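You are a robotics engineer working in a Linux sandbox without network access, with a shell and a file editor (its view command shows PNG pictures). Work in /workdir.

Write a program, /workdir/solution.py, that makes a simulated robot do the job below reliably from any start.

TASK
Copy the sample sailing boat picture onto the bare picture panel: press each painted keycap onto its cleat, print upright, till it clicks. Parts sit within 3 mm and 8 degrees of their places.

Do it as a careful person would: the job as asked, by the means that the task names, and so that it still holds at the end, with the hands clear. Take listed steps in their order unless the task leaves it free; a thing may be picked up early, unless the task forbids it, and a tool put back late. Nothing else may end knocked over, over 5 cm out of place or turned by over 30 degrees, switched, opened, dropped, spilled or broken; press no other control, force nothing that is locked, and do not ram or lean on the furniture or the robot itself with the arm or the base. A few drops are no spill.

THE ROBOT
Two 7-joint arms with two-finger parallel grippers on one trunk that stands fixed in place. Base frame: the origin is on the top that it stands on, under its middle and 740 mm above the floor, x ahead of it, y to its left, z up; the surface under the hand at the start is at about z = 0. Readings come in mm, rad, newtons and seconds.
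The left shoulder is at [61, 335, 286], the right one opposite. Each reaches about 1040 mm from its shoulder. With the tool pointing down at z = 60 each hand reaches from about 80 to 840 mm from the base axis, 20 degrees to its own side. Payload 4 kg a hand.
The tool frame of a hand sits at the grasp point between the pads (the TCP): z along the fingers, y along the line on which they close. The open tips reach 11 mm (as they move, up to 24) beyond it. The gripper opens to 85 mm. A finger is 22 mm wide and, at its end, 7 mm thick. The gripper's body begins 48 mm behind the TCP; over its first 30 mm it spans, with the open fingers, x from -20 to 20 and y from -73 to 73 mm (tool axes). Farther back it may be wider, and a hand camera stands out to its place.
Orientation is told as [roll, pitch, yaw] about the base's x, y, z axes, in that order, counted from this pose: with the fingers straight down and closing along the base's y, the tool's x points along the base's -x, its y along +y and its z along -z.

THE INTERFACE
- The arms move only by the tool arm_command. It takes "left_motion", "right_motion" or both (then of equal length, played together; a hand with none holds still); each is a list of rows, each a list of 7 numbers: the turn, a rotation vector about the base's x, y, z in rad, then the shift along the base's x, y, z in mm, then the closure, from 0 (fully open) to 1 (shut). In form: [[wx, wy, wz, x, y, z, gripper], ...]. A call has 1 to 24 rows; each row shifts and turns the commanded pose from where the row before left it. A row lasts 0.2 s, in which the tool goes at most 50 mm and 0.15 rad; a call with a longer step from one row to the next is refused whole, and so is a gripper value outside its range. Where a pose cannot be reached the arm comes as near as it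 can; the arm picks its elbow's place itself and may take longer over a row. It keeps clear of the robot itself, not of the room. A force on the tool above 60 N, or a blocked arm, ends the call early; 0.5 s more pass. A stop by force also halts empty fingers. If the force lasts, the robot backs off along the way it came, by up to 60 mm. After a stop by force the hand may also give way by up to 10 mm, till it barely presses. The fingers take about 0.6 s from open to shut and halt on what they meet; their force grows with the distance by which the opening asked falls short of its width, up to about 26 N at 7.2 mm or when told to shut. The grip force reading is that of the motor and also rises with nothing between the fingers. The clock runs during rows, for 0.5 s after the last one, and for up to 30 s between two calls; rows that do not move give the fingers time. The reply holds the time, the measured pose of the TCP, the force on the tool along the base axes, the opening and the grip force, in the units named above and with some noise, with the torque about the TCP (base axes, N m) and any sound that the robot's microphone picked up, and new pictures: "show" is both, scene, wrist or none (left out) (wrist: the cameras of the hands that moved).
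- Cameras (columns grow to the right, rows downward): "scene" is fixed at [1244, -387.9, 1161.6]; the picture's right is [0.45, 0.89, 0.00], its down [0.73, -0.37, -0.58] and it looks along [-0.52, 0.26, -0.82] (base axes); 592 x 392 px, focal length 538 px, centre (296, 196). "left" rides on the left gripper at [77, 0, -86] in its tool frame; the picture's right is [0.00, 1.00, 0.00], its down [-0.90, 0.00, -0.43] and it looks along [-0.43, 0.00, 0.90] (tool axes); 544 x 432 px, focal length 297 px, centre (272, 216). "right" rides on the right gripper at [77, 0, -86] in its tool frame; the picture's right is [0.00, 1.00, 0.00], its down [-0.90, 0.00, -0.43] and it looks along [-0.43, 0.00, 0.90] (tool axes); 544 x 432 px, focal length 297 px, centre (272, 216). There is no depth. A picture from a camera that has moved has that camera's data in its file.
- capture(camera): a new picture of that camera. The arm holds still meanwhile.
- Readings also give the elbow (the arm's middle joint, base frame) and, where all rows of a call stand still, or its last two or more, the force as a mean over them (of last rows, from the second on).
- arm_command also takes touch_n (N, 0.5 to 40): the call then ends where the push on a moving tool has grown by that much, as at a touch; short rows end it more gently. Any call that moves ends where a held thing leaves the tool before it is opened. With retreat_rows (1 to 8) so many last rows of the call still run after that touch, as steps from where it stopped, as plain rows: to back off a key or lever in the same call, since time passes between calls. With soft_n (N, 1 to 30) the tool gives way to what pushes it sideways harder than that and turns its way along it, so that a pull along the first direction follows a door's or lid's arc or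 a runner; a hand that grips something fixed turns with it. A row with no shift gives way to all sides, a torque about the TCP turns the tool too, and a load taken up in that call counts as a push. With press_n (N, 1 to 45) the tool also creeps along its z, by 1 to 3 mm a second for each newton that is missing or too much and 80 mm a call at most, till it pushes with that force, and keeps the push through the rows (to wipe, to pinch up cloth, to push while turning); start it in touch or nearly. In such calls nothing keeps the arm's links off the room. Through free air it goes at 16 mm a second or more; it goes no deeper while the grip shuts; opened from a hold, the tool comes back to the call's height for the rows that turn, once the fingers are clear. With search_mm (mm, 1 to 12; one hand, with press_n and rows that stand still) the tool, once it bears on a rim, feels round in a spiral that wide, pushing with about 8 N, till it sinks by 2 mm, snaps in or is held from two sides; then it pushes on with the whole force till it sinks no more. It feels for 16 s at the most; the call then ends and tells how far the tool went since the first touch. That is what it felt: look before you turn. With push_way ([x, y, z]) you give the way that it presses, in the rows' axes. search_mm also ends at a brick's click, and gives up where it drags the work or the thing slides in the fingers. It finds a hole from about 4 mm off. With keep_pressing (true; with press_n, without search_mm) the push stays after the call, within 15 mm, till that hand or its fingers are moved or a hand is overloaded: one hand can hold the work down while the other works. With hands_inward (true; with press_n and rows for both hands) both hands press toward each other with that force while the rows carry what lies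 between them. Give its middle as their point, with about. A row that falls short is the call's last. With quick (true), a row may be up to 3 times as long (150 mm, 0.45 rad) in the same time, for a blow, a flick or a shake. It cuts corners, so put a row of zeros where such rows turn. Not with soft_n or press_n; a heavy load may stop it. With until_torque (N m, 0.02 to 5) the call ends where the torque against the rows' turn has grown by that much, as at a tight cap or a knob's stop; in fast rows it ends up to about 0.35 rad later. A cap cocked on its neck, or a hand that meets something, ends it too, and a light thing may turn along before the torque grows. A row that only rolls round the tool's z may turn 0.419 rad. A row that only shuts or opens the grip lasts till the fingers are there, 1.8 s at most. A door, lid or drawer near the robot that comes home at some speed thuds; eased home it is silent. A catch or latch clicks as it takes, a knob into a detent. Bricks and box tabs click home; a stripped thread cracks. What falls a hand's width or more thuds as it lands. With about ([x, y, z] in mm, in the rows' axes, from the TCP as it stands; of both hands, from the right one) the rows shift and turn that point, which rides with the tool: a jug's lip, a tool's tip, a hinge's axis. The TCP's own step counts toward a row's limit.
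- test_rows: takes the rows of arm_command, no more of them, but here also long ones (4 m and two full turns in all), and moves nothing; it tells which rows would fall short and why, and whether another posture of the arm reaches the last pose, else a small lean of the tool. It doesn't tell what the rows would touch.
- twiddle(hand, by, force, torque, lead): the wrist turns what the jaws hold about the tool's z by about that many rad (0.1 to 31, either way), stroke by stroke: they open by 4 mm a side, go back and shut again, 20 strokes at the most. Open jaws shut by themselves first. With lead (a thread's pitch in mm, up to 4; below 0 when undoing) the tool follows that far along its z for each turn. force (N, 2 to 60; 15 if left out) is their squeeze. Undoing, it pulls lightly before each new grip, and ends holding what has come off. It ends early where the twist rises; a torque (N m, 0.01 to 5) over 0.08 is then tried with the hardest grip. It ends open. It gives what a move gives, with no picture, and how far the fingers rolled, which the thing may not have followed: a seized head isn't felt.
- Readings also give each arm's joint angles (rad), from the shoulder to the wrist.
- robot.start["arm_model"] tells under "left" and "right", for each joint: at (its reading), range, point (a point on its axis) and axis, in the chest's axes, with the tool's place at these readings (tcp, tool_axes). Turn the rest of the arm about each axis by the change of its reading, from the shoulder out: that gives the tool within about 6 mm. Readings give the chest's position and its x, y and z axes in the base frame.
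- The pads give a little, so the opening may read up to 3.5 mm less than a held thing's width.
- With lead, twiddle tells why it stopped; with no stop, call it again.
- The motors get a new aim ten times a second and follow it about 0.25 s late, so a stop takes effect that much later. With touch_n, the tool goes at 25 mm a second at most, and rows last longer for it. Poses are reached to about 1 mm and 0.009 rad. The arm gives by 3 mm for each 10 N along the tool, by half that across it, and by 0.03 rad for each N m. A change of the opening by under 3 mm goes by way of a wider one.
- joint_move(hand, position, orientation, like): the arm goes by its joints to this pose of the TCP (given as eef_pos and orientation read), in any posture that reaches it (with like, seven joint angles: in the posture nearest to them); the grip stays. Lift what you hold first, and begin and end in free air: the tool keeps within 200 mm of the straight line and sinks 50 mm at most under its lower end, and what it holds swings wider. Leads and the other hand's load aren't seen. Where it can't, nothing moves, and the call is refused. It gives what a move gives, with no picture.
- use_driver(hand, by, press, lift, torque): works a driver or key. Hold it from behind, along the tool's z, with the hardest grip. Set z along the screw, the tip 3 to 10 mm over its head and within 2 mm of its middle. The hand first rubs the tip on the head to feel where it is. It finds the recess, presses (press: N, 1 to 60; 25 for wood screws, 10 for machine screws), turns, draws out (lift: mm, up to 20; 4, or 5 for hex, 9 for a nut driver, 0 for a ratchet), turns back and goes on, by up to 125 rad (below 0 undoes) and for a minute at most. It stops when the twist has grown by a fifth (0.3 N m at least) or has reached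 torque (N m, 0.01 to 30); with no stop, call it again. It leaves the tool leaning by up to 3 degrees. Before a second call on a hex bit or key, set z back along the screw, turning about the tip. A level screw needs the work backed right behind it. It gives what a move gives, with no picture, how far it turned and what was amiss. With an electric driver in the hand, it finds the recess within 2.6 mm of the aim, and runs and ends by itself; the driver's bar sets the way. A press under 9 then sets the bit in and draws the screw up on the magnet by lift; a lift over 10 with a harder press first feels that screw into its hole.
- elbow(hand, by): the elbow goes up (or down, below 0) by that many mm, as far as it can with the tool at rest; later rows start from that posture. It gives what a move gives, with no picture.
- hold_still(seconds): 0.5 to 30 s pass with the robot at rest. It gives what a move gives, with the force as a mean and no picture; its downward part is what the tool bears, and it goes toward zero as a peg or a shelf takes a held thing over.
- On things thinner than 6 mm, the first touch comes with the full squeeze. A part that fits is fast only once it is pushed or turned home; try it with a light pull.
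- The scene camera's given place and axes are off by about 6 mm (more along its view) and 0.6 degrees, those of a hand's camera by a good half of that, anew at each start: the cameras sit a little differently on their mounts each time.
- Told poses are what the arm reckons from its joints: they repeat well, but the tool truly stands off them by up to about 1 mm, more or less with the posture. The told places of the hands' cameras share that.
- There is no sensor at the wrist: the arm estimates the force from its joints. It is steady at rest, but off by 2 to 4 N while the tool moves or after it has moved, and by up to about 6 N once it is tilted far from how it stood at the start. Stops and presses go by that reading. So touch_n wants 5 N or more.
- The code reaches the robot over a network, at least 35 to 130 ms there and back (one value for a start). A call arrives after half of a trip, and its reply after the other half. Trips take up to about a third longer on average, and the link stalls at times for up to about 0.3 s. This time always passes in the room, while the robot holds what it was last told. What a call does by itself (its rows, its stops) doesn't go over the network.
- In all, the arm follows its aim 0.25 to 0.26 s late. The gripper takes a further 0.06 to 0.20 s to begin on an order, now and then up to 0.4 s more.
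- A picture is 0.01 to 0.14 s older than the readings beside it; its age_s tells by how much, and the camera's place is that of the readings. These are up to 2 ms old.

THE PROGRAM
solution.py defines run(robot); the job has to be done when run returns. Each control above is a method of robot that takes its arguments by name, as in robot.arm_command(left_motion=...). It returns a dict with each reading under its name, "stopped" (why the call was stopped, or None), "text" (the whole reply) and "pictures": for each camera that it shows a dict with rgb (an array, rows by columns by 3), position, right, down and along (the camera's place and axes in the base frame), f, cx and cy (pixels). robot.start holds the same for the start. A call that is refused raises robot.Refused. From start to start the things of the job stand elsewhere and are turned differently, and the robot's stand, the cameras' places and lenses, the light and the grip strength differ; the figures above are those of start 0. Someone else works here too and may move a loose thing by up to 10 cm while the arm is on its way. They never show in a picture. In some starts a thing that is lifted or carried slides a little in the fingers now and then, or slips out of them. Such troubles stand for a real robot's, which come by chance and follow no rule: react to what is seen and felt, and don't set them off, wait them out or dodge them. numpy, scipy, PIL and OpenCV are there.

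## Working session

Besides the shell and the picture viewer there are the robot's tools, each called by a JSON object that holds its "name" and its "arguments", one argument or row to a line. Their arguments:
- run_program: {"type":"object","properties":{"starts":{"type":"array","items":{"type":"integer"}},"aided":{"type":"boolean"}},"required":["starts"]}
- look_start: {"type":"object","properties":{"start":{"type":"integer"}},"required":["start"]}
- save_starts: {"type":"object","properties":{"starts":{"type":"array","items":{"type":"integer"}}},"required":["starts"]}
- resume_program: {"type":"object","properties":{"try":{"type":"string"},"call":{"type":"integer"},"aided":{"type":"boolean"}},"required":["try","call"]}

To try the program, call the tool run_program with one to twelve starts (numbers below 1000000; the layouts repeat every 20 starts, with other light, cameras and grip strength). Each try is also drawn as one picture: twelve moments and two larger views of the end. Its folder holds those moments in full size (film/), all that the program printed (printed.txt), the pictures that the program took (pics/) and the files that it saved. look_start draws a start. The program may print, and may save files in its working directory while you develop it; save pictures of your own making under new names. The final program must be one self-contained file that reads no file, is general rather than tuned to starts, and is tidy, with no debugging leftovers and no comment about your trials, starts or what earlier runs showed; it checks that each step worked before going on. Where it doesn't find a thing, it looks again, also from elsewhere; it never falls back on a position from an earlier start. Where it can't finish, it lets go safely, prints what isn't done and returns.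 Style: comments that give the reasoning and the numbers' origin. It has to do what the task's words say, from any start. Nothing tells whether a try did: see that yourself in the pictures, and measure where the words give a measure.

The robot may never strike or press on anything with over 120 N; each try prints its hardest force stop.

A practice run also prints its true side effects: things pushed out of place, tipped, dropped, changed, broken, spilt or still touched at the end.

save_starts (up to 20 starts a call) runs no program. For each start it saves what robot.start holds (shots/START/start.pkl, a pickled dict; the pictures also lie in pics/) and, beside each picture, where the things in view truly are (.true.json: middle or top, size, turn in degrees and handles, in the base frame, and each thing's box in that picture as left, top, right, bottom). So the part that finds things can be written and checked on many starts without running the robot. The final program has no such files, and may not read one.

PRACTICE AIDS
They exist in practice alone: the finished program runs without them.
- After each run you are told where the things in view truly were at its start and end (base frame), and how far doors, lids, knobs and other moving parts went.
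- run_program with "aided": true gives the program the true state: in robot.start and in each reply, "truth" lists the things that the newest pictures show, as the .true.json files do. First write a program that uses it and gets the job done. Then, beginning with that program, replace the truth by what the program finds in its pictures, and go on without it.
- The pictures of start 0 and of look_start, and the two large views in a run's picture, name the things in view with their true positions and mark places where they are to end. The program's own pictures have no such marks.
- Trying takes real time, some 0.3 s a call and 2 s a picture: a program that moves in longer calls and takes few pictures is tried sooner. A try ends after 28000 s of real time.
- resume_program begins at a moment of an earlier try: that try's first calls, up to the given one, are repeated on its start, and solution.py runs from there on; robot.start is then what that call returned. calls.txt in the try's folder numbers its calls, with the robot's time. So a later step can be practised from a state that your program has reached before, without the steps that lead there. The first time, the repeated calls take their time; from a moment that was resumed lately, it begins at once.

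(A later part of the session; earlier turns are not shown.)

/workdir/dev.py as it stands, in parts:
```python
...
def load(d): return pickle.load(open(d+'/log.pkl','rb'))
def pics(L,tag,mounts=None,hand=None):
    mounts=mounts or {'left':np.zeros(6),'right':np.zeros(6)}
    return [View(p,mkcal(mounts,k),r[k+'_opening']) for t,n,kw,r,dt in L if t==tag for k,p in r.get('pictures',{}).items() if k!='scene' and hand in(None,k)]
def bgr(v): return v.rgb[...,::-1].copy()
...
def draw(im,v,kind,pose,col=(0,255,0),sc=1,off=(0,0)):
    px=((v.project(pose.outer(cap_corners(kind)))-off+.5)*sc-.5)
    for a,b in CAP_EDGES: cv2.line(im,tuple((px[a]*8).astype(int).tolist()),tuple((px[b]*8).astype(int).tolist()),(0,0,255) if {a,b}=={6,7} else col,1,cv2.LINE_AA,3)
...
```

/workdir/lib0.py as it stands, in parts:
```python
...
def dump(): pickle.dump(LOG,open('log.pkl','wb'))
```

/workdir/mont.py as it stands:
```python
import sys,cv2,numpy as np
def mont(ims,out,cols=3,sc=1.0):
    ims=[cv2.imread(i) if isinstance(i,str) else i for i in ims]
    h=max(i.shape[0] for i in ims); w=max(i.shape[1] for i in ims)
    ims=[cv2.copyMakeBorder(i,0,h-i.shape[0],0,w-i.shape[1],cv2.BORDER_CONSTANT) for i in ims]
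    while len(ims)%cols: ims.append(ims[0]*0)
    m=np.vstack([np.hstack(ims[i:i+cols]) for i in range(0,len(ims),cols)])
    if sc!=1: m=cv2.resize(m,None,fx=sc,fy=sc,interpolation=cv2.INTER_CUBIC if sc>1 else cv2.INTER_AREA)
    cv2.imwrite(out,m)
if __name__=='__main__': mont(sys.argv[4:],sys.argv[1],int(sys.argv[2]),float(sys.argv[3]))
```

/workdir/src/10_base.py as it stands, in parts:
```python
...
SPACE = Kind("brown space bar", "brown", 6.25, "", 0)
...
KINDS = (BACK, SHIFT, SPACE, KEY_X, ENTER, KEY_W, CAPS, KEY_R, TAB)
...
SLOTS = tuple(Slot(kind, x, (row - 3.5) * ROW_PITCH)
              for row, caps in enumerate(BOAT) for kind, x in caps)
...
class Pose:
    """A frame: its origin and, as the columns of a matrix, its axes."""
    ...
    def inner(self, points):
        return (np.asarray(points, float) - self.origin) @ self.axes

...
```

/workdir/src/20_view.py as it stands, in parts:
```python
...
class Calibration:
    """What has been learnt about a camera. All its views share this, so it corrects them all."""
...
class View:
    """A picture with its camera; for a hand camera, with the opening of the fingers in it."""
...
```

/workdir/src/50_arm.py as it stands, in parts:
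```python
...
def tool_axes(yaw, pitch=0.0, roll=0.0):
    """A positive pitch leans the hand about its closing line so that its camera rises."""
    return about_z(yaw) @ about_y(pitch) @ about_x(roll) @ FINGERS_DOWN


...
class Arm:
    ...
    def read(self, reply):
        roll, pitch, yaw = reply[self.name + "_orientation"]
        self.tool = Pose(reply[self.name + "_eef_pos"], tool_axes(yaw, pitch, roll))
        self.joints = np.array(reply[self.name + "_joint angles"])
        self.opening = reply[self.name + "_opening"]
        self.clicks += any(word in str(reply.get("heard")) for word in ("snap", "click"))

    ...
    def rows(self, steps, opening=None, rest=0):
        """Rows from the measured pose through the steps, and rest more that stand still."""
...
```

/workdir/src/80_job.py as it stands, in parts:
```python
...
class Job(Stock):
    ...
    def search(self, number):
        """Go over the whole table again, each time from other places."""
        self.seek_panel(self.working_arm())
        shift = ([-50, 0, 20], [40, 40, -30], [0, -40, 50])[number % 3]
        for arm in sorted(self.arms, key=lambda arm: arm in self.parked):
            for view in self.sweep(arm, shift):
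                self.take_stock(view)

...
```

```bash
cd /workdir && cat > t13.py <<'E'
exec(open('dev.py').read())
for d in sorted(glob.glob(sys.argv[1])):
    L=load(d); S=pickle.load(open(d+'/state.pkl','rb')); print(d); old={}
    for i,(t,n,kw,r,dt) in enumerate(L):
        if 'pop' in str(r.get('heard')): print('  #%d'%i,r['heard'])
        if r.get('truth') and t=='confirm':
            P=Pose(*[s for s in S if s['n']<=i][-1]['panel'])
            for x in r['truth'][1:]:
                q=P.inner(x['centre']); s=min(SLOTS,key=lambda s:abs(s.x-q[0])+abs(s.y-q[1]))
                if abs(s.x-q[0])+abs(s.y-q[1])<8 and 0<q[2]<15:
                    k='%s%.0f,%.0f'%(s.kind.name.split()[1],s.x,s.y); v=(x['foot_top_z'],x['tilt'])
                    if old.get(k,([31,44],0))!=v: print('     #%d'%i,k,v)
                    old[k]=v
E
python t13.py 'runs/011_start*' | cut -c1-80 | paste -sd' ' | sed 's/runs/\n\nruns/g; s/  */ /g'
```

```text
runs/011_start0 #227 pop #242 pop #244 Back0,-102 ([32.0, 45.0], 0) #303 pop #317 pop #319 Enter64,-14 ([32.0, 45.0], 0) #332 pop #393 pop, pop #395 Enter25,44 ([32.0, 45.0], 0) 

runs/011_start1 #84 pop #87 Caps-25,-14 ([32.0, 45.0], 0) #247 pop #249 Shift-27,-72 ([32.0, 45.0], 0) #329 pop #331 Enter25,14 ([32.0, 45.0], 0) #348 pop 

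runs/011_start15 #136 pop #138 Shift-27,-72 ([32.0, 45.0], 0) #217 pop #219 Enter25,-14 ([32.0, 45.0], 0) #293 pop #323 pop #366 Shift27,-72 ([32.0, 45.0], 0) #399 pop #412 pop #414 Caps-25,-14 ([32.0, 45.0], 0) 

runs/011_start3 #247 space0,-44 ([31.0, 50.0], 3) #320 pop #335 space0,-44 ([31.0, 51.0], 9) #368 pop #370 space0,-44 ([31.0, 51.0], 8) 

runs/011_start7 #243 pop #245 Shift-27,-72 ([32.0, 45.0], 0) #307 pop #309 Shift27,-72 ([32.0, 45.0], 0) #321 pop #323 Caps-25,-14 ([32.0, 45.0], 0) #341 pop #343 Enter25,-14 ([32.0, 45.0], 0) #372 pop #374 Enter25,14 ([32.0, 45.0], 0) #413 pop, pop #415 Enter25,44 ([32.0, 45.0], 0) 

runs/011_start8 #251 pop #268 pop, pop #369 Shift27,-72 ([32.0, 45.0], 0) #402 pop #404 Caps-25,14 ([32.0, 45.0], 0) #470 pop
```

```bash
cd /workdir; sed -n '266,270p' runs/011_start8/calls.txt | cut -c1-220; python t12.py 'runs/011_start8'; cat > solution.py <<'E'
def run(robot):
    s = robot.start
    h = min(("left", "right"), key=lambda h: s[h + "_eef_pos"][2])
    def go(rows, **k):
        r = robot.arm_command(**{h + "_motion": rows}, **k)
        print(r["clock"], r[h + "_eef_pos"], r[h + "_opening"], r[h + "_grip_force"], r[h + "_contact_force"], r.get("heard"), r["stopped"])
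    print(s["clock"], s[h + "_eef_pos"], s[h + "_opening"])
    g = 1 - (s[h + "_opening"] + 1.5) / 85
    go([[0, 0, 0, 0, 0, 0, g]] * 2)
    go([[0, 0, 0, 0, 0, 4, g]] * 2)
    go([[0, 0, 0, 0, 0, 10, g]] * 2)
    for o in (18, 19, 20, 24, 28, 27):
        go([[0, 0, 0, 0, 0, 0, 1 - o / 85]])
E
```

```text
266 675.4 s arm_command
267 678.0 s arm_command
268 679.4 s arm_command
269 680.4 s arm_command
270 682.2 s arm_command
runs/011_start8
  #112 te Enter     tip dx -1.6 dy -0.3 z 2.0 lean 0 op 16.8>21.2  None     ['+W54']
  #133 brown X      tip dx -2.2 dy -0.6 z 3.0 lean 0 op 16.3>21.2  None     ['+Enter64']
  #222 red Caps     tip dx -1.6 dy 0.1 z 3.1 lean -0 op 16.3>20.7  None     ['-Caps-25']
  #236 wn Shift     tip dx 0.6 dy -0.5 z 3.3 lean -0 op 16.3>21.2  None     ['-Back0']
  #251 te Enter     tip dx 0.4 dy 0.1 z 5.3 lean 12 op 16.3>20.7  pop      ['-Enter25']
  #268 pace bar     tip dx 1.9 dy -0.3 z 4.8 lean 10 op 16.3>20.4  pop, pop ['+Enter25', '-Shift-27', '+Caps-25', '-Shift27']
  #367 lue Back     tip dx -1.2 dy -0.4 z 4.6 lean 1 op 16.0>21.6  None     ['+Shift27']
  #402 red R        tip dx -2.6 dy 0.9 z 3.3 lean 0 op 16.3>21.2  pop      ['-Caps-25']
  #470 white W      tip dx -0.6 dy -0.2 z 3.2 lean -1 op 16.3>21.2  pop      ['+Tab20']
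  #499 te Enter     tip dx -0.4 dy 0.5 z 4.3 lean 0 op 16.0>21.6  None     ['-Enter25', '+W15']
   ['Caps-25,14:39.0', 'Shift27,-72:39.0', 'space0,-44:38.0', 'W15,72:38.0']
```

{"name": "resume_program", "arguments": {
  "try": "011_start8",
  "call": 267
}}

```text
start 8: the program ran to its end; ended at 688 s after 9 calls; force stops 0; side effects: none; picture: runs/012_start8/film.png
truly, at the start (base frame, mm): bare picture panel middle [530.0, -70.0, 23.0], turned -180.0 degrees; wide painted keycap middle [570.0, 169.0, 7.0], turned 120.0 degrees; wide painted keycap middle [867.0, -99.0, 16.0], turned 22.0 degrees; wide painted keycap middle [448.0, 158.0, 7.0], turned -59.0 degrees; long painted keycap middle [203.0, -110.0, 16.0], turned -48.0 degrees; long painted keycap middle [178.0, 79.0, 16.0], turned -143.0 degrees; painted space bar middle [754.0, -162.0, 16.0], turned -139.0 degrees; square painted keycap middle [242.0, -178.0, 16.0], turned -7.0 degrees; square painted keycap middle [298.0, 208.0, 7.0], turned 162.0 degrees; wide painted keycap middle [841.0, -49.0, 16.0], turned 156.0 degrees; wide painted keycap middle [367.0, 50.0, 16.0], turned -8.0 degrees; wide painted keycap middle [637.0, 203.0, 7.0], turned 75.0 degrees; square painted keycap middle [382.0, -105.0, 16.0], turned 147.0 degrees; wide painted keycap middle [756.0, 156.0, 7.0], turned 18.0 degrees; square painted keycap middle [871.0, 57.0, 16.0], turned -147.0 degrees; wide painted keycap middle [511.0, 126.0, 11.0], turned 29.0 degrees
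truly, at the end (base frame, mm): bare picture panel middle [530.0, -71.0, 23.0], turned -180.0 degrees; wide painted keycap middle [529.0, 31.0, 38.0], turned -180.0 degrees; wide painted keycap middle [867.0, -99.0, 16.0], turned 22.0 degrees; wide painted keycap middle [586.0, 31.0, 38.0], turned -180.0 degrees; long painted keycap middle [556.0, 2.0, 38.0], turned -180.0 degrees; long painted keycap middle [503.0, 2.0, 38.0], turned -179.0 degrees; painted space bar middle [529.0, -27.0, 38.0], turned 0.0 degrees; square painted keycap middle [459.0, -27.0, 38.0], turned -180.0 degrees; square painted keycap middle [599.0, -27.0, 38.0], turned -180.0 degrees; wide painted keycap middle [841.0, -49.0, 16.0], turned 156.0 degrees; wide painted keycap middle [466.0, -56.0, 38.0], turned -179.0 degrees; wide painted keycap middle [554.0, -56.0, 38.0], turned -180.0 degrees; square painted keycap middle [584.0, -56.0, 38.0], turned -180.0 degrees; wide painted keycap middle [505.0, -85.0, 38.0], turned -180.0 degrees; square painted keycap middle [871.0, 57.0, 16.0], turned -147.0 degrees; wide painted keycap middle [554.0, -85.0, 38.0], turned -179.0 degrees
678.0 [530.9, -27.0, 59.6] 16.3
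679.5 [530.1, -27.5, 59.4] 18.0 0.0 [-0.2, 1.0, 0.3] pop, pop None
680.5 [530.0, -27.6, 67.5] 18.0 0.1 [-0.6, 0.8, -0.4] None None
681.6 [530.3, -27.8, 87.3] 18.0 0.0 [-0.7, 2.2, 0.5] None None
682.4 [530.1, -27.6, 86.8] 18.0 0.0 [-0.2, 1.8, 0.7] None None
683.7 [530.1, -27.6, 86.8] 19.2 0.0 [-0.1, 1.6, 0.7] None None
684.6 [530.1, -27.6, 86.8] 19.2 0.0 [-0.1, 1.9, 0.7] None None
685.6 [530.1, -27.6, 86.8] 24.0 0.1 [0.1, 1.6, 0.5] None None
687.0 [530.2, -27.6, 87.8] 28.1 0.2 [-0.6, 1.5, 0.6] None None
688.4 [530.1, -27.6, 87.7] 27.5 0.0 [-0.5, 1.5, 0.6] None None
```

```bash
cd /workdir && cat > solution.py <<'E'
def run(robot):
    s = robot.start
    h = min(("left", "right"), key=lambda h: s[h + "_eef_pos"][2])
    def go(rows, **k):
        r = robot.arm_command(**{h + "_motion": rows}, **k)
        print(r["clock"], r[h + "_eef_pos"], r[h + "_orientation"], r[h + "_opening"], r[h + "_grip_force"], r[h + "_contact_force"], r.get("heard"), r["stopped"])
    print(s["clock"], s[h + "_eef_pos"], s[h + "_orientation"], s[h + "_opening"])
    g = 1 - (s[h + "_opening"] + 3.3) / 85
    go([[0, 0, 0, 0, 0, 0, g]] * 2, show="wrist")
    go([[0, 0, 0, 0, 0, 4, g]] * 2)
    go([[0, 0, 0, 0, 0, 10, g]] * 2)
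E
```

```text
(no output)
```

{"name": "resume_program", "arguments": {
  "try": "011_start8",
  "call": 267
}}

```text
start 8: the program ran to its end; ended at 682 s after 3 calls; force stops 0; side effects: none; picture: runs/013_start8/film.png
truly, at the start (base frame, mm): bare picture panel middle [530.0, -70.0, 23.0], turned -180.0 degrees; wide painted keycap middle [570.0, 169.0, 7.0], turned 120.0 degrees; wide painted keycap middle [867.0, -99.0, 16.0], turned 22.0 degrees; wide painted keycap middle [448.0, 158.0, 7.0], turned -59.0 degrees; long painted keycap middle [203.0, -110.0, 16.0], turned -48.0 degrees; long painted keycap middle [178.0, 79.0, 16.0], turned -143.0 degrees; painted space bar middle [754.0, -162.0, 16.0], turned -139.0 degrees; square painted keycap middle [242.0, -178.0, 16.0], turned -7.0 degrees; square painted keycap middle [298.0, 208.0, 7.0], turned 162.0 degrees; wide painted keycap middle [841.0, -49.0, 16.0], turned 156.0 degrees; wide painted keycap middle [367.0, 50.0, 16.0], turned -8.0 degrees; wide painted keycap middle [637.0, 203.0, 7.0], turned 75.0 degrees; square painted keycap middle [382.0, -105.0, 16.0], turned 147.0 degrees; wide painted keycap middle [756.0, 156.0, 7.0], turned 18.0 degrees; square painted keycap middle [871.0, 57.0, 16.0], turned -147.0 degrees; wide painted keycap middle [511.0, 126.0, 11.0], turned 29.0 degrees
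truly, at the end (base frame, mm): bare picture panel middle [530.0, -71.0, 23.0], turned -180.0 degrees; wide painted keycap middle [529.0, 31.0, 38.0], turned -180.0 degrees; wide painted keycap middle [867.0, -99.0, 16.0], turned 22.0 degrees; wide painted keycap middle [586.0, 31.0, 38.0], turned -180.0 degrees; long painted keycap middle [556.0, 2.0, 38.0], turned -180.0 degrees; long painted keycap middle [503.0, 2.0, 38.0], turned -179.0 degrees; painted space bar middle [529.0, -27.0, 38.0], turned 0.0 degrees; square painted keycap middle [459.0, -27.0, 38.0], turned -180.0 degrees; square painted keycap middle [599.0, -27.0, 38.0], turned -180.0 degrees; wide painted keycap middle [841.0, -49.0, 16.0], turned 156.0 degrees; wide painted keycap middle [466.0, -56.0, 38.0], turned -179.0 degrees; wide painted keycap middle [554.0, -56.0, 38.0], turned -180.0 degrees; square painted keycap middle [584.0, -56.0, 38.0], turned -180.0 degrees; wide painted keycap middle [505.0, -85.0, 38.0], turned -180.0 degrees; square painted keycap middle [871.0, 57.0, 16.0], turned -147.0 degrees; wide painted keycap middle [554.0, -85.0, 38.0], turned -179.0 degrees
678.0 [530.9, -27.0, 59.6] [0.0, 0.178, 0.005] 16.3
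679.4 [530.0, -27.3, 59.5] [0.002, 0.18, 0.007] 20.1 0.1 [-0.2, 1.7, 0.5] pop, pop None
680.5 [530.6, -27.1, 67.2] [0.002, 0.178, 0.005] 20.1 0.0 [-0.6, 1.1, 0.0] None None
681.5 [530.3, -28.0, 87.5] [0.002, 0.178, 0.005] 20.1 0.0 [-0.4, 2.4, 0.2] None None
```

```bash
cd /workdir && cat > solution.py <<'E'
def run(robot):
    s = robot.start
    h = min(("left", "right"), key=lambda h: s[h + "_eef_pos"][2])
    def go(rows, **k):
        r = robot.arm_command(**{h + "_motion": rows}, **k)
        print(round(85 - 85 * rows[-1][6], 1), r["clock"], r[h + "_eef_pos"], r[h + "_opening"], r[h + "_grip_force"], r[h + "_contact_force"], r.get("heard"), r["stopped"])
    for o in (9, 12.5, 16.5):
        go([[0, 0, 0, 0, 0, 0, 1 - o / 85]])
    g = 1 - o / 85
    go([[0, 0, 0, 0, 0, 2, g]] * 2)
    go([[0, 0, 0, 0, 0, 10, g]] * 2)
E
```

```text
(no output)
```

{"name": "resume_program", "arguments": {
  "try": "011_start8",
  "call": 267
}}

```text
start 8: the program ran to its end; ended at 684 s after 5 calls; force stops 0; side effects: none; picture: runs/014_start8/film.png
truly, at the start (base frame, mm): bare picture panel middle [530.0, -70.0, 23.0], turned -180.0 degrees; wide painted keycap middle [570.0, 169.0, 7.0], turned 120.0 degrees; wide painted keycap middle [867.0, -99.0, 16.0], turned 22.0 degrees; wide painted keycap middle [448.0, 158.0, 7.0], turned -59.0 degrees; long painted keycap middle [203.0, -110.0, 16.0], turned -48.0 degrees; long painted keycap middle [178.0, 79.0, 16.0], turned -143.0 degrees; painted space bar middle [754.0, -162.0, 16.0], turned -139.0 degrees; square painted keycap middle [242.0, -178.0, 16.0], turned -7.0 degrees; square painted keycap middle [298.0, 208.0, 7.0], turned 162.0 degrees; wide painted keycap middle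 [841.0, -49.0, 16.0], turned 156.0 degrees; wide painted keycap middle [367.0, 50.0, 16.0], turned -8.0 degrees; wide painted keycap middle [637.0, 203.0, 7.0], turned 75.0 degrees; square painted keycap middle [382.0, -105.0, 16.0], turned 147.0 degrees; wide painted keycap middle [756.0, 156.0, 7.0], turned 18.0 degrees; square painted keycap middle [871.0, 57.0, 16.0], turned -147.0 degrees; wide painted keycap middle [511.0, 126.0, 11.0], turned 29.0 degrees
truly, at the end (base frame, mm): bare picture panel middle [530.0, -71.0, 23.0], turned -180.0 degrees; wide painted keycap middle [529.0, 31.0, 38.0], turned -180.0 degrees; wide painted keycap middle [867.0, -99.0, 16.0], turned 22.0 degrees; wide painted keycap middle [586.0, 31.0, 38.0], turned -180.0 degrees; long painted keycap middle [556.0, 2.0, 38.0], turned -180.0 degrees; long painted keycap middle [503.0, 2.0, 38.0], turned -179.0 degrees; painted space bar middle [529.0, -27.0, 38.0], turned 0.0 degrees; square painted keycap middle [459.0, -28.0, 38.0], turned -180.0 degrees; square painted keycap middle [599.0, -27.0, 38.0], turned -180.0 degrees; wide painted keycap middle [841.0, -49.0, 16.0], turned 156.0 degrees; wide painted keycap middle [466.0, -56.0, 38.0], turned -179.0 degrees; wide painted keycap middle [554.0, -56.0, 38.0], turned -180.0 degrees; square painted keycap middle [584.0, -56.0, 38.0], turned -180.0 degrees; wide painted keycap middle [505.0, -85.0, 38.0], turned -180.0 degrees; square painted keycap middle [871.0, 57.0, 16.0], turned -147.0 degrees; wide painted keycap middle [554.0, -85.0, 38.0], turned -179.0 degrees
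9.0 678.8 [530.9, -27.1, 59.6] 16.3 24.9 [2.2, 2.4, -0.6] None None
12.5 680.1 [530.9, -27.2, 59.7] 16.3 8.3 [2.5, 1.9, 0.1] None None
16.5 681.5 [530.1, -27.2, 59.4] 16.8 0.6 [0.2, 3.3, 0.6] pop, pop None
16.5 682.5 [530.0, -27.8, 62.9] 16.8 0.6 [-0.6, 2.1, -0.2] None None
16.5 683.6 [530.1, -28.1, 83.6] 16.3 0.1 [0.4, 0.7, 0.8] None None
```

```bash
cd /workdir && cat > solution.py <<'E'
def run(robot):
    s = robot.start
    h = min(("left", "right"), key=lambda h: s[h + "_eef_pos"][2])
    def go(rows, **k):
        r = robot.arm_command(**{h + "_motion": rows}, **k)
        print(round(85 - 85 * rows[-1][6], 1), r["clock"], r[h + "_eef_pos"], r[h + "_opening"], r[h + "_grip_force"], r[h + "_contact_force"], r.get("heard"), r["stopped"])
    go([[0, 0, 0, 0, 0, 0, 1 - 12.5 / 85]])
    go([[0, 0, 0, 0, 0, z, 1 - o / 85] for z, o in ((0.5, 16.5), (0.5, 16.5), (2, 16.5), (5, 16.5), (10, 16.5))])
    print("free air")
    for o in (30, 31.5, 30, 40):
        go([[0, 0, 0, 0, 0, 1, 1 - o / 85]])
    for o in (30, 31.5, 30, 40):
        go([[0, 0, 0, 0, 0, 0, 1 - o / 85]])
    go([[0, 0, 0, 0, 0, 0, 1 - o / 85]])
E
```

```text
(no output)
```

{"name": "resume_program", "arguments": {
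  "try": "011_start8",
  "call": 267
}}

```text
start 8: the program ran to its end; ended at 692 s after 11 calls; force stops 0; side effects: none; picture: runs/015_start8/film.png
truly, at the start (base frame, mm): bare picture panel middle [530.0, -70.0, 23.0], turned -180.0 degrees; wide painted keycap middle [570.0, 169.0, 7.0], turned 120.0 degrees; wide painted keycap middle [867.0, -99.0, 16.0], turned 22.0 degrees; wide painted keycap middle [448.0, 158.0, 7.0], turned -59.0 degrees; long painted keycap middle [203.0, -110.0, 16.0], turned -48.0 degrees; long painted keycap middle [178.0, 79.0, 16.0], turned -143.0 degrees; painted space bar middle [754.0, -162.0, 16.0], turned -139.0 degrees; square painted keycap middle [242.0, -178.0, 16.0], turned -7.0 degrees; square painted keycap middle [298.0, 208.0, 7.0], turned 162.0 degrees; wide painted keycap middle [841.0, -49.0, 16.0], turned 156.0 degrees; wide painted keycap middle [367.0, 50.0, 16.0], turned -8.0 degrees; wide painted keycap middle [637.0, 203.0, 7.0], turned 75.0 degrees; square painted keycap middle [382.0, -105.0, 16.0], turned 147.0 degrees; wide painted keycap middle [756.0, 156.0, 7.0], turned 18.0 degrees; square painted keycap middle [871.0, 57.0, 16.0], turned -147.0 degrees; wide painted keycap middle [511.0, 126.0, 11.0], turned 29.0 degrees
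truly, at the end (base frame, mm): bare picture panel middle [530.0, -71.0, 23.0], turned -180.0 degrees; wide painted keycap middle [529.0, 31.0, 38.0], turned -180.0 degrees; wide painted keycap middle [867.0, -99.0, 16.0], turned 22.0 degrees; wide painted keycap middle [586.0, 31.0, 38.0], turned -180.0 degrees; long painted keycap middle [556.0, 2.0, 39.0], turned -180.0 degrees; long painted keycap middle [503.0, 2.0, 38.0], turned -179.0 degrees; painted space bar middle [529.0, -27.0, 38.0], turned 0.0 degrees; square painted keycap middle [459.0, -28.0, 38.0], turned -180.0 degrees; square painted keycap middle [599.0, -27.0, 38.0], turned -180.0 degrees; wide painted keycap middle [841.0, -49.0, 16.0], turned 156.0 degrees; wide painted keycap middle [466.0, -56.0, 38.0], turned -179.0 degrees; wide painted keycap middle [554.0, -56.0, 38.0], turned -180.0 degrees; square painted keycap middle [584.0, -56.0, 38.0], turned -180.0 degrees; wide painted keycap middle [505.0, -85.0, 38.0], turned -180.0 degrees; square painted keycap middle [871.0, 57.0, 16.0], turned -147.0 degrees; wide painted keycap middle [554.0, -85.0, 38.0], turned -179.0 degrees
12.5 679.3 [530.9, -27.1, 59.6] 16.3 8.5 [2.1, 1.7, -0.1] None None
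16.5 680.9 [530.0, -27.8, 77.3] 16.8 0.1 [-0.3, -0.2, -0.4] pop, pop None
free air
30.0 682.2 [530.2, -27.7, 78.0] 29.6 0.0 [-0.2, 0.8, 0.5] None None
31.5 683.6 [530.0, -27.8, 79.3] 31.6 0.0 [0.1, 0.9, 0.4] None None
30.0 685.0 [530.8, -27.2, 80.1] 29.9 0.1 [0.0, 1.7, 0.7] None None
40.0 686.3 [530.5, -27.5, 81.5] 40.0 0.0 [-0.1, 1.4, 0.8] None None
30.0 687.6 [530.5, -27.5, 81.5] 29.9 0.1 [-0.1, 1.3, 0.7] None None
31.5 688.9 [530.5, -27.5, 81.4] 32.0 0.0 [-0.3, 1.3, 0.5] None None
30.0 690.3 [530.5, -27.5, 81.4] 29.6 0.0 [0.2, 0.9, 0.2] None None
40.0 691.3 [530.5, -27.5, 81.4] 39.6 0.1 [0.4, 0.7, 0.3] None None
40.0 692.1 [530.5, -27.5, 81.4] 39.6 0.1 [0.1, 0.7, 0.1] None None
```

```bash
cd /workdir && cat > solution.py <<'E'
def run(robot):
    s = robot.start
    h = min(("left", "right"), key=lambda h: s[h + "_eef_pos"][2])
    def go(rows, **k):
        r = robot.arm_command(**{h + "_motion": rows}, **k)
        print(round(85 - 85 * rows[-1][6], 1), r["clock"], r[h + "_eef_pos"], r[h + "_opening"], r[h + "_grip_force"], r[h + "_contact_force"], r.get("heard"), r["stopped"])
    g = 1 - 13.0 / 85
    go([[0, 0, 0, 0, 0, 0, g]])
    for z in (2, 2, 2, 2, 3, 10):
        go([[0, 0, 0, 0, 0, z, g]])
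E
```

```text
(no output)
```

{"name": "resume_program", "arguments": {
  "try": "011_start8",
  "call": 267
}}

```text
start 8: the program ran to its end; ended at 685 s after 7 calls; force stops 0; side effects: none; picture: runs/016_start8/film.png
truly, at the start (base frame, mm): bare picture panel middle [530.0, -70.0, 23.0], turned -180.0 degrees; wide painted keycap middle [570.0, 169.0, 7.0], turned 120.0 degrees; wide painted keycap middle [867.0, -99.0, 16.0], turned 22.0 degrees; wide painted keycap middle [448.0, 158.0, 7.0], turned -59.0 degrees; long painted keycap middle [203.0, -110.0, 16.0], turned -48.0 degrees; long painted keycap middle [178.0, 79.0, 16.0], turned -143.0 degrees; painted space bar middle [754.0, -162.0, 16.0], turned -139.0 degrees; square painted keycap middle [242.0, -178.0, 16.0], turned -7.0 degrees; square painted keycap middle [298.0, 208.0, 7.0], turned 162.0 degrees; wide painted keycap middle [841.0, -49.0, 16.0], turned 156.0 degrees; wide painted keycap middle [367.0, 50.0, 16.0], turned -8.0 degrees; wide painted keycap middle [637.0, 203.0, 7.0], turned 75.0 degrees; square painted keycap middle [382.0, -105.0, 16.0], turned 147.0 degrees; wide painted keycap middle [756.0, 156.0, 7.0], turned 18.0 degrees; square painted keycap middle [871.0, 57.0, 16.0], turned -147.0 degrees; wide painted keycap middle [511.0, 126.0, 11.0], turned 29.0 degrees
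truly, at the end (base frame, mm): bare picture panel middle [530.0, -71.0, 23.0], turned -180.0 degrees; wide painted keycap middle [529.0, 31.0, 38.0], turned -180.0 degrees; wide painted keycap middle [867.0, -99.0, 16.0], turned 22.0 degrees; wide painted keycap middle [586.0, 31.0, 38.0], turned -180.0 degrees; long painted keycap middle [556.0, 2.0, 38.0], turned -179.0 degrees; long painted keycap middle [503.0, 2.0, 38.0], turned -180.0 degrees; painted space bar middle [529.0, -27.0, 38.0], turned 0.0 degrees; square painted keycap middle [459.0, -28.0, 38.0], turned -180.0 degrees; square painted keycap middle [599.0, -27.0, 38.0], turned -180.0 degrees; wide painted keycap middle [841.0, -49.0, 16.0], turned 156.0 degrees; wide painted keycap middle [466.0, -57.0, 38.0], turned -179.0 degrees; wide painted keycap middle [554.0, -56.0, 38.0], turned -180.0 degrees; square painted keycap middle [584.0, -56.0, 38.0], turned -180.0 degrees; wide painted keycap middle [505.0, -85.0, 38.0], turned -180.0 degrees; square painted keycap middle [871.0, 57.0, 16.0], turned -147.0 degrees; wide painted keycap middle [554.0, -85.0, 38.0], turned -180.0 degrees
13.0 679.3 [530.9, -27.1, 59.6] 16.3 8.5 [2.1, 1.7, -0.1] None None
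13.0 680.1 [530.7, -27.2, 60.0] 16.3 7.9 [2.7, 2.1, -2.5] None None
13.0 680.9 [530.0, -27.1, 61.2] 16.0 7.7 [2.0, 2.3, -3.7] None None
13.0 681.8 [529.7, -27.1, 63.2] 15.1 7.0 [0.1, 3.0, -2.8] None None
13.0 682.6 [529.5, -27.0, 65.5] 14.5 4.6 [0.0, 3.0, -3.2] None None
13.0 683.8 [529.7, -27.4, 69.8] 28.4 0.0 [1.5, 0.1, 0.1] None stopped in row 1 (right hand): the held thing left the tool; the commanded pose is now the measured one
13.0 684.6 [529.6, -27.7, 79.7] 13.6 0.0 [0.0, 1.4, 0.5] None None
```

```bash
cd /workdir; cat > solution.py <<'E'
def run(robot):
    s = robot.start
    h = min(("left", "right"), key=lambda h: s[h + "_eef_pos"][2])
    def go(rows, **k):
        r = robot.arm_command(**{h + "_motion": rows}, **k)
        print(round(85 - 85 * rows[-1][6], 1), r["clock"], r[h + "_eef_pos"], r[h + "_opening"], r[h + "_grip_force"], r[h + "_contact_force"], r.get("heard"), r["stopped"])
    go([[0, 0, 0, 0, 0, 0, 1 - 12.5 / 85]])
    g = 1 - 20.5 / 85
    go([[0, 0, 0, 0, 0, 0, g]])
    go([[0, 0, 0, 0, 0, 20, g]] * 2)
    for o in (16.5, 21.5, 16.5, 18.5, 16.5):
        r = robot.arm_command(**{h + "_motion": [[0, 0, 0, 0, 0, 5, 1 - o / 85]]})
        print(o, r["clock"], r[h + "_opening"], [robot.capture(camera=h).get(h + "_opening") for _ in range(1)])
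E
```

```text
(no output)
```

{"name": "resume_program", "arguments": {
  "try": "011_start8",
  "call": 267
}}

```text
start 8: the program ran to its end; ended at 689 s after 13 calls; force stops 0; side effects: none; picture: runs/017_start8/film.png
truly, at the start (base frame, mm): bare picture panel middle [530.0, -70.0, 23.0], turned -180.0 degrees; wide painted keycap middle [570.0, 169.0, 7.0], turned 120.0 degrees; wide painted keycap middle [867.0, -99.0, 16.0], turned 22.0 degrees; wide painted keycap middle [448.0, 158.0, 7.0], turned -59.0 degrees; long painted keycap middle [203.0, -110.0, 16.0], turned -48.0 degrees; long painted keycap middle [178.0, 79.0, 16.0], turned -143.0 degrees; painted space bar middle [754.0, -162.0, 16.0], turned -139.0 degrees; square painted keycap middle [242.0, -178.0, 16.0], turned -7.0 degrees; square painted keycap middle [298.0, 208.0, 7.0], turned 162.0 degrees; wide painted keycap middle [841.0, -49.0, 16.0], turned 156.0 degrees; wide painted keycap middle [367.0, 50.0, 16.0], turned -8.0 degrees; wide painted keycap middle [637.0, 203.0, 7.0], turned 75.0 degrees; square painted keycap middle [382.0, -105.0, 16.0], turned 147.0 degrees; wide painted keycap middle [756.0, 156.0, 7.0], turned 18.0 degrees; square painted keycap middle [871.0, 57.0, 16.0], turned -147.0 degrees; wide painted keycap middle [511.0, 126.0, 11.0], turned 29.0 degrees
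truly, at the end (base frame, mm): bare picture panel middle [530.0, -71.0, 23.0], turned -180.0 degrees; wide painted keycap middle [529.0, 31.0, 38.0], turned -180.0 degrees; wide painted keycap middle [867.0, -99.0, 16.0], turned 22.0 degrees; wide painted keycap middle [586.0, 31.0, 38.0], turned -180.0 degrees; long painted keycap middle [556.0, 2.0, 38.0], turned 180.0 degrees; long painted keycap middle [503.0, 2.0, 38.0], turned -180.0 degrees; painted space bar middle [529.0, -27.0, 38.0], turned 0.0 degrees; square painted keycap middle [459.0, -27.0, 38.0], turned -180.0 degrees; square painted keycap middle [599.0, -27.0, 38.0], turned -180.0 degrees; wide painted keycap middle [841.0, -49.0, 16.0], turned 156.0 degrees; wide painted keycap middle [466.0, -56.0, 38.0], turned -179.0 degrees; wide painted keycap middle [554.0, -56.0, 38.0], turned -180.0 degrees; square painted keycap middle [584.0, -56.0, 38.0], turned -180.0 degrees; wide painted keycap middle [505.0, -85.0, 38.0], turned -180.0 degrees; square painted keycap middle [871.0, 57.0, 16.0], turned -147.0 degrees; wide painted keycap middle [554.0, -85.0, 38.0], turned -179.0 degrees
12.5 679.3 [530.9, -27.1, 59.6] 16.3 8.5 [2.1, 1.7, -0.1] None None
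20.5 680.5 [530.2, -27.4, 59.9] 20.4 0.0 [0.6, 1.1, 1.2] pop None
20.5 681.5 [530.8, -28.1, 99.9] 20.4 0.1 [-0.9, 1.5, 1.1] None None
16.5 682.9 16.3 [None]
21.5 684.4 21.6 [None]
16.5 685.9 16.3 [None]
18.5 687.4 18.4 [None]
16.5 688.8 16.8 [None]
```

```bash
cd /workdir; grep -B22 -A3 "#257 feel" runs/011_start3/trace.txt | cut -c1-200; python - <<'E'
import re,glob,numpy as np
np.set_printoptions(precision=2,suppress=True)
rows=[]
for f in sorted(glob.glob('/workdir/runs/011*/trace.txt')):
    k=None
    for l in open(f):
        m=re.search(r'study \((\w+ \w+)',l)
        if m: k=m.group(1)
        m=re.search(r'fit_held \[(.*?)\] zx (\S+) -> \(\[(.*?)\] zx (\S+), (\S+)\) TRUE \[(.*?)\] tilt (\d+)',l)
        if m: rows.append((k,*[np.array(m.group(i).split(),float) for i in (1,3,6)],float(m.group(5)),int(m.group(7))))
for k in sorted({r[0] for r in rows}):
    R=[r for r in rows if r[0]==k]; p=np.array([r[1]-r[3] for r in R]); f=np.array([r[2]-r[3] for r in R])
    print('%-12s'%k,len(R),'prior',p.mean(0),p.std(0),np.abs(p).max(0),'fit',f.mean(0),f.std(0),np.abs(f).max(0),'r %.2f-%.2f'%(min(r[4] for r in R),max(r[4] for r in R)))
E
```

```text
 566.3 #233 advance ok filled 8 loose 11

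 568.6 #234 identify 1 brown space bar [360.2 113.7  15.5] yaw 79 tilt 0 r 0.84
 572.4 #235 identify 2 brown space bar [360.3 113.2  15.5] yaw 79 tilt 0 r 0.78
 572.4 #235 study (brown space bar [360.3 113.2  15.5] yaw 79 tilt 0 r 0.78, (right, hold [-101.5    0.     0. ] w 18 open 32 cost 0.00 grip [ 0.   0.  21.2], True))
 576.7 #237 feel 8N False right [360.7 113.3  36.3] F [-1.   0.6 -1.1] open 32.4
 578.9 #239 feel 10N False right [361.  113.5  46.4] F [0.4 0.9 0.2] open 16.6
 578.9 #239 pick right [361.  113.5  46.4] F [0.4 0.9 0.2] open 16.6
 582.4 #240 track_panel True [520.3  70.7] -0.11
 582.4 #240 fit_held [-0.2  0.  22.6] zx 0.0 -> ([-5.3  0.  22.1] zx -0.3, 0.81) TRUE [ 0.1  0.6 20.4] tilt 1
 586.0 #242 feel 8N True right [526.2  27.4  61.7] F [-1.4  1.1 -0.1] open 15.8
 588.6 #243 feel 26N True right [526.1  27.4  61.5] F [-1.6  0.3  0.3] open 15.8
 592.0 #244 feel 35N True right [526.3  27.4  61.4] F [-0.3  3.2  0.8] open 15.8
 596.0 #247 track_panel True [520.6  70.8] -0.08
 596.0 #247 seen_on brown space bar@0,-44 off [2.5 0.3 0. ] r 0.67
 596.0 #247 SETBACK in confirm the brown space bar did not click
 598.2 #249 recover right [507.8  27.1 182.6] F [ 0.6  2.7 -1.2] open 85.3 [179.5   0.1   0. ]
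 599.8 #250 identify 1 brown space bar [527.   27.7  37.5] yaw 179 tilt 0 r 0.70
 603.4 #251 identify 2 brown space bar [526.4  26.7  37.5] yaw 1 tilt 0 r 0.59
 608.4 #252 identify 2 brown space bar [524.2  26.5  37.5] yaw -179 tilt 0 r 0.55
 610.8 #253 identify 2 brown space bar [523.6  26.5  37.5] yaw 0 tilt 0 r 0.62
 610.8 #253 study (brown space bar [523.6  26.5  37.5] yaw 0 tilt 0 r 0.62, None)
 622.5 #257 feel 35N True right [521.2  28.1  71.5] F [0.4 0.5 2.3] open 0.0
 624.4 #259 track_panel True [520.9  71.2] 0.01
 624.4 #259 seen_on brown space bar@0,-44 off [5.7 0.5 0. ] r 0.66
 624.4 #259 SETBACK in confirm the brown space bar is not seen in its place
blue Back    17 prior [ 0.04 -0.35  0.45] [0.48 0.44 0.59] [1.1 1.2 1.4] fit [-0.4  -0.35  0.44] [0.8  0.44 0.61] [2.1 1.2 1.4] r 0.59-0.72
brown Shift  11 prior [-0.26  0.    0.6 ] [0.71 0.37 0.46] [1.4 0.6 1.5] fit [-0.65  0.    0.64] [0.79 0.37 0.45] [1.9 0.6 1.5] r 0.42-0.73
brown X      11 prior [-0.11  0.19  0.3 ] [0.73 0.29 0.64] [1.4 0.6 1.4] fit [-1.03  0.19  0.95] [1.1  0.29 1.22] [3.6 0.6 4.3] r 0.55-0.82
brown space  6 prior [0.05 0.3  0.98] [1.73 0.57 0.71] [2.9 1.2 2.2] fit [-1.9   0.3   0.93] [2.09 0.57 0.56] [5.4 1.2 1.7] r 0.69-0.81
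red Caps     12 prior [-0.26 -0.01  0.61] [0.74 0.41 0.72] [1.2 0.7 2.6] fit [-0.62 -0.01  0.62] [0.89 0.41 0.7 ] [2.7 0.7 2.6] r 0.37-0.70
red R        6 prior [-0.15  0.08  0.25] [0.7  0.37 0.57] [1.1 0.6 1.4] fit [-0.75  0.08  0.32] [0.52 0.37 0.57] [1.5 0.6 1.5] r 0.66-0.78
white Enter  19 prior [-0.1  -0.15  0.39] [0.68 0.53 0.42] [1.3 1.4 1.3] fit [-0.24 -0.15  0.42] [0.97 0.53 0.41] [2.1 1.4 1.3] r 0.27-0.65
white W      7 prior [ 0.27 -0.21  0.9 ] [0.99 0.41 0.7 ] [1.4 0.8 2.4] fit [-0.77 -0.21  0.96] [0.64 0.41 0.67] [1.7 0.8 2.4] r 0.25-0.75
```

```bash
cd /workdir && cat > held.py <<'E'
# collect in-hand pictures with prior grips, truth and the grip implied by the click
exec(open('dev.py').read())
import re
out=[]
for d in sorted(glob.glob(sys.argv[1])):
    L=load(d); S=pickle.load(open(d+'/state.pkl','rb')); k=None
    for l in open(d+'/trace.txt'):
        m=re.search(r'study \((.*?) \[',l)
        if m: k=[K.name for K in KINDS].index(m.group(1))
        m=re.search(r'#(\d+) pick',l)
        if m: pick=int(m.group(1))
        m=re.search(r'#(\d+) fit_held \[(.*?)\] zx (\S+) -> \(\[(.*?)\] zx (\S+), (\S+)\)( TRUE \[(.*?)\])?',l)
        if m:
            i=int(m.group(1)); r=L[i][3]; h=[x for x in r['pictures'] if x!='scene'][0]; st=[s for s in S if s['n']>=i][0]
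            T=Pose(r[h+'_eef_pos'],tool_axes(*r[h+'_orientation'][::-1]))
            out.append(dict(d=d[5:],i=i,k=k,h=h,pic=r['pictures'][h],cal=st['cal'][h],op=r[h+'_opening'],op0=L[pick-1][3][h+'_opening'],op1=L[pick][3][h+'_opening'],T=(T.origin,T.axes),panel=st['panel'],filled=st['filled'],
                 prior=np.array(m.group(2).split(),float),zx=float(m.group(3)),fit=np.array(m.group(4).split(),float),true=m.group(8) and np.array(m.group(8).split(),float)))
pickle.dump(out,open(sys.argv[2],'wb')); print(len(out))
E
python held.py 'runs/011*' held11.pkl; cat >> dev.py <<'E'
def heldview(o):
    c=Calibration(); c.mount,c.grey=o['cal']; v=View(o['pic'],c,o['op']); T=Pose(*o['T']); P=Pose(*o['panel'])
    a=np.arcsin(np.radians(o['zx'])); z=np.array([np.sin(a),0,-np.cos(a)]); y=np.array([0,np.sign(T.axes[:,1]@P.axes[:,1]),0])
    return v,KINDS[o['k']],T,Pose(o['prior'],np.c_[np.cross(y,z),y,z])
E
cat > t14.py <<'E'
exec(open('dev.py').read())
H=pickle.load(open('held11.pkl','rb')); ims=[]
print(Counter(round(o['op0']-o['op'],1) for o in H).most_common())
sel=[o for o in H if o['k']==2][:4]+[o for o in H if o['k']==5][:8:2]+[o for o in H if o['k']==3][:8:2]
for o in sel:
    v,kind,T,g=heldview(o); im=cv2.resize(bgr(v)[100:420,202:342],None,fx=2,fy=2,interpolation=cv2.INTER_CUBIC) if kind==SPACE else cv2.resize(bgr(v)[215:335,222:322],None,fx=2.8,fy=2.8,interpolation=cv2.INTER_CUBIC)[:320]
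    draw(im,v,kind,T@g,sc=2 if kind==SPACE else 2.8,off=(202,100) if kind==SPACE else (222,215)); ims.append(im)
cv2.imwrite('m.png',np.vstack([np.hstack(ims[i:i+4]) for i in (0,4,8)]))
E
python t14.py
```

```text
120
[(0.0, 108), (0.3, 4), (0.8, 4), (0.2, 2), (0.4, 1), (1.0, 1)]
```

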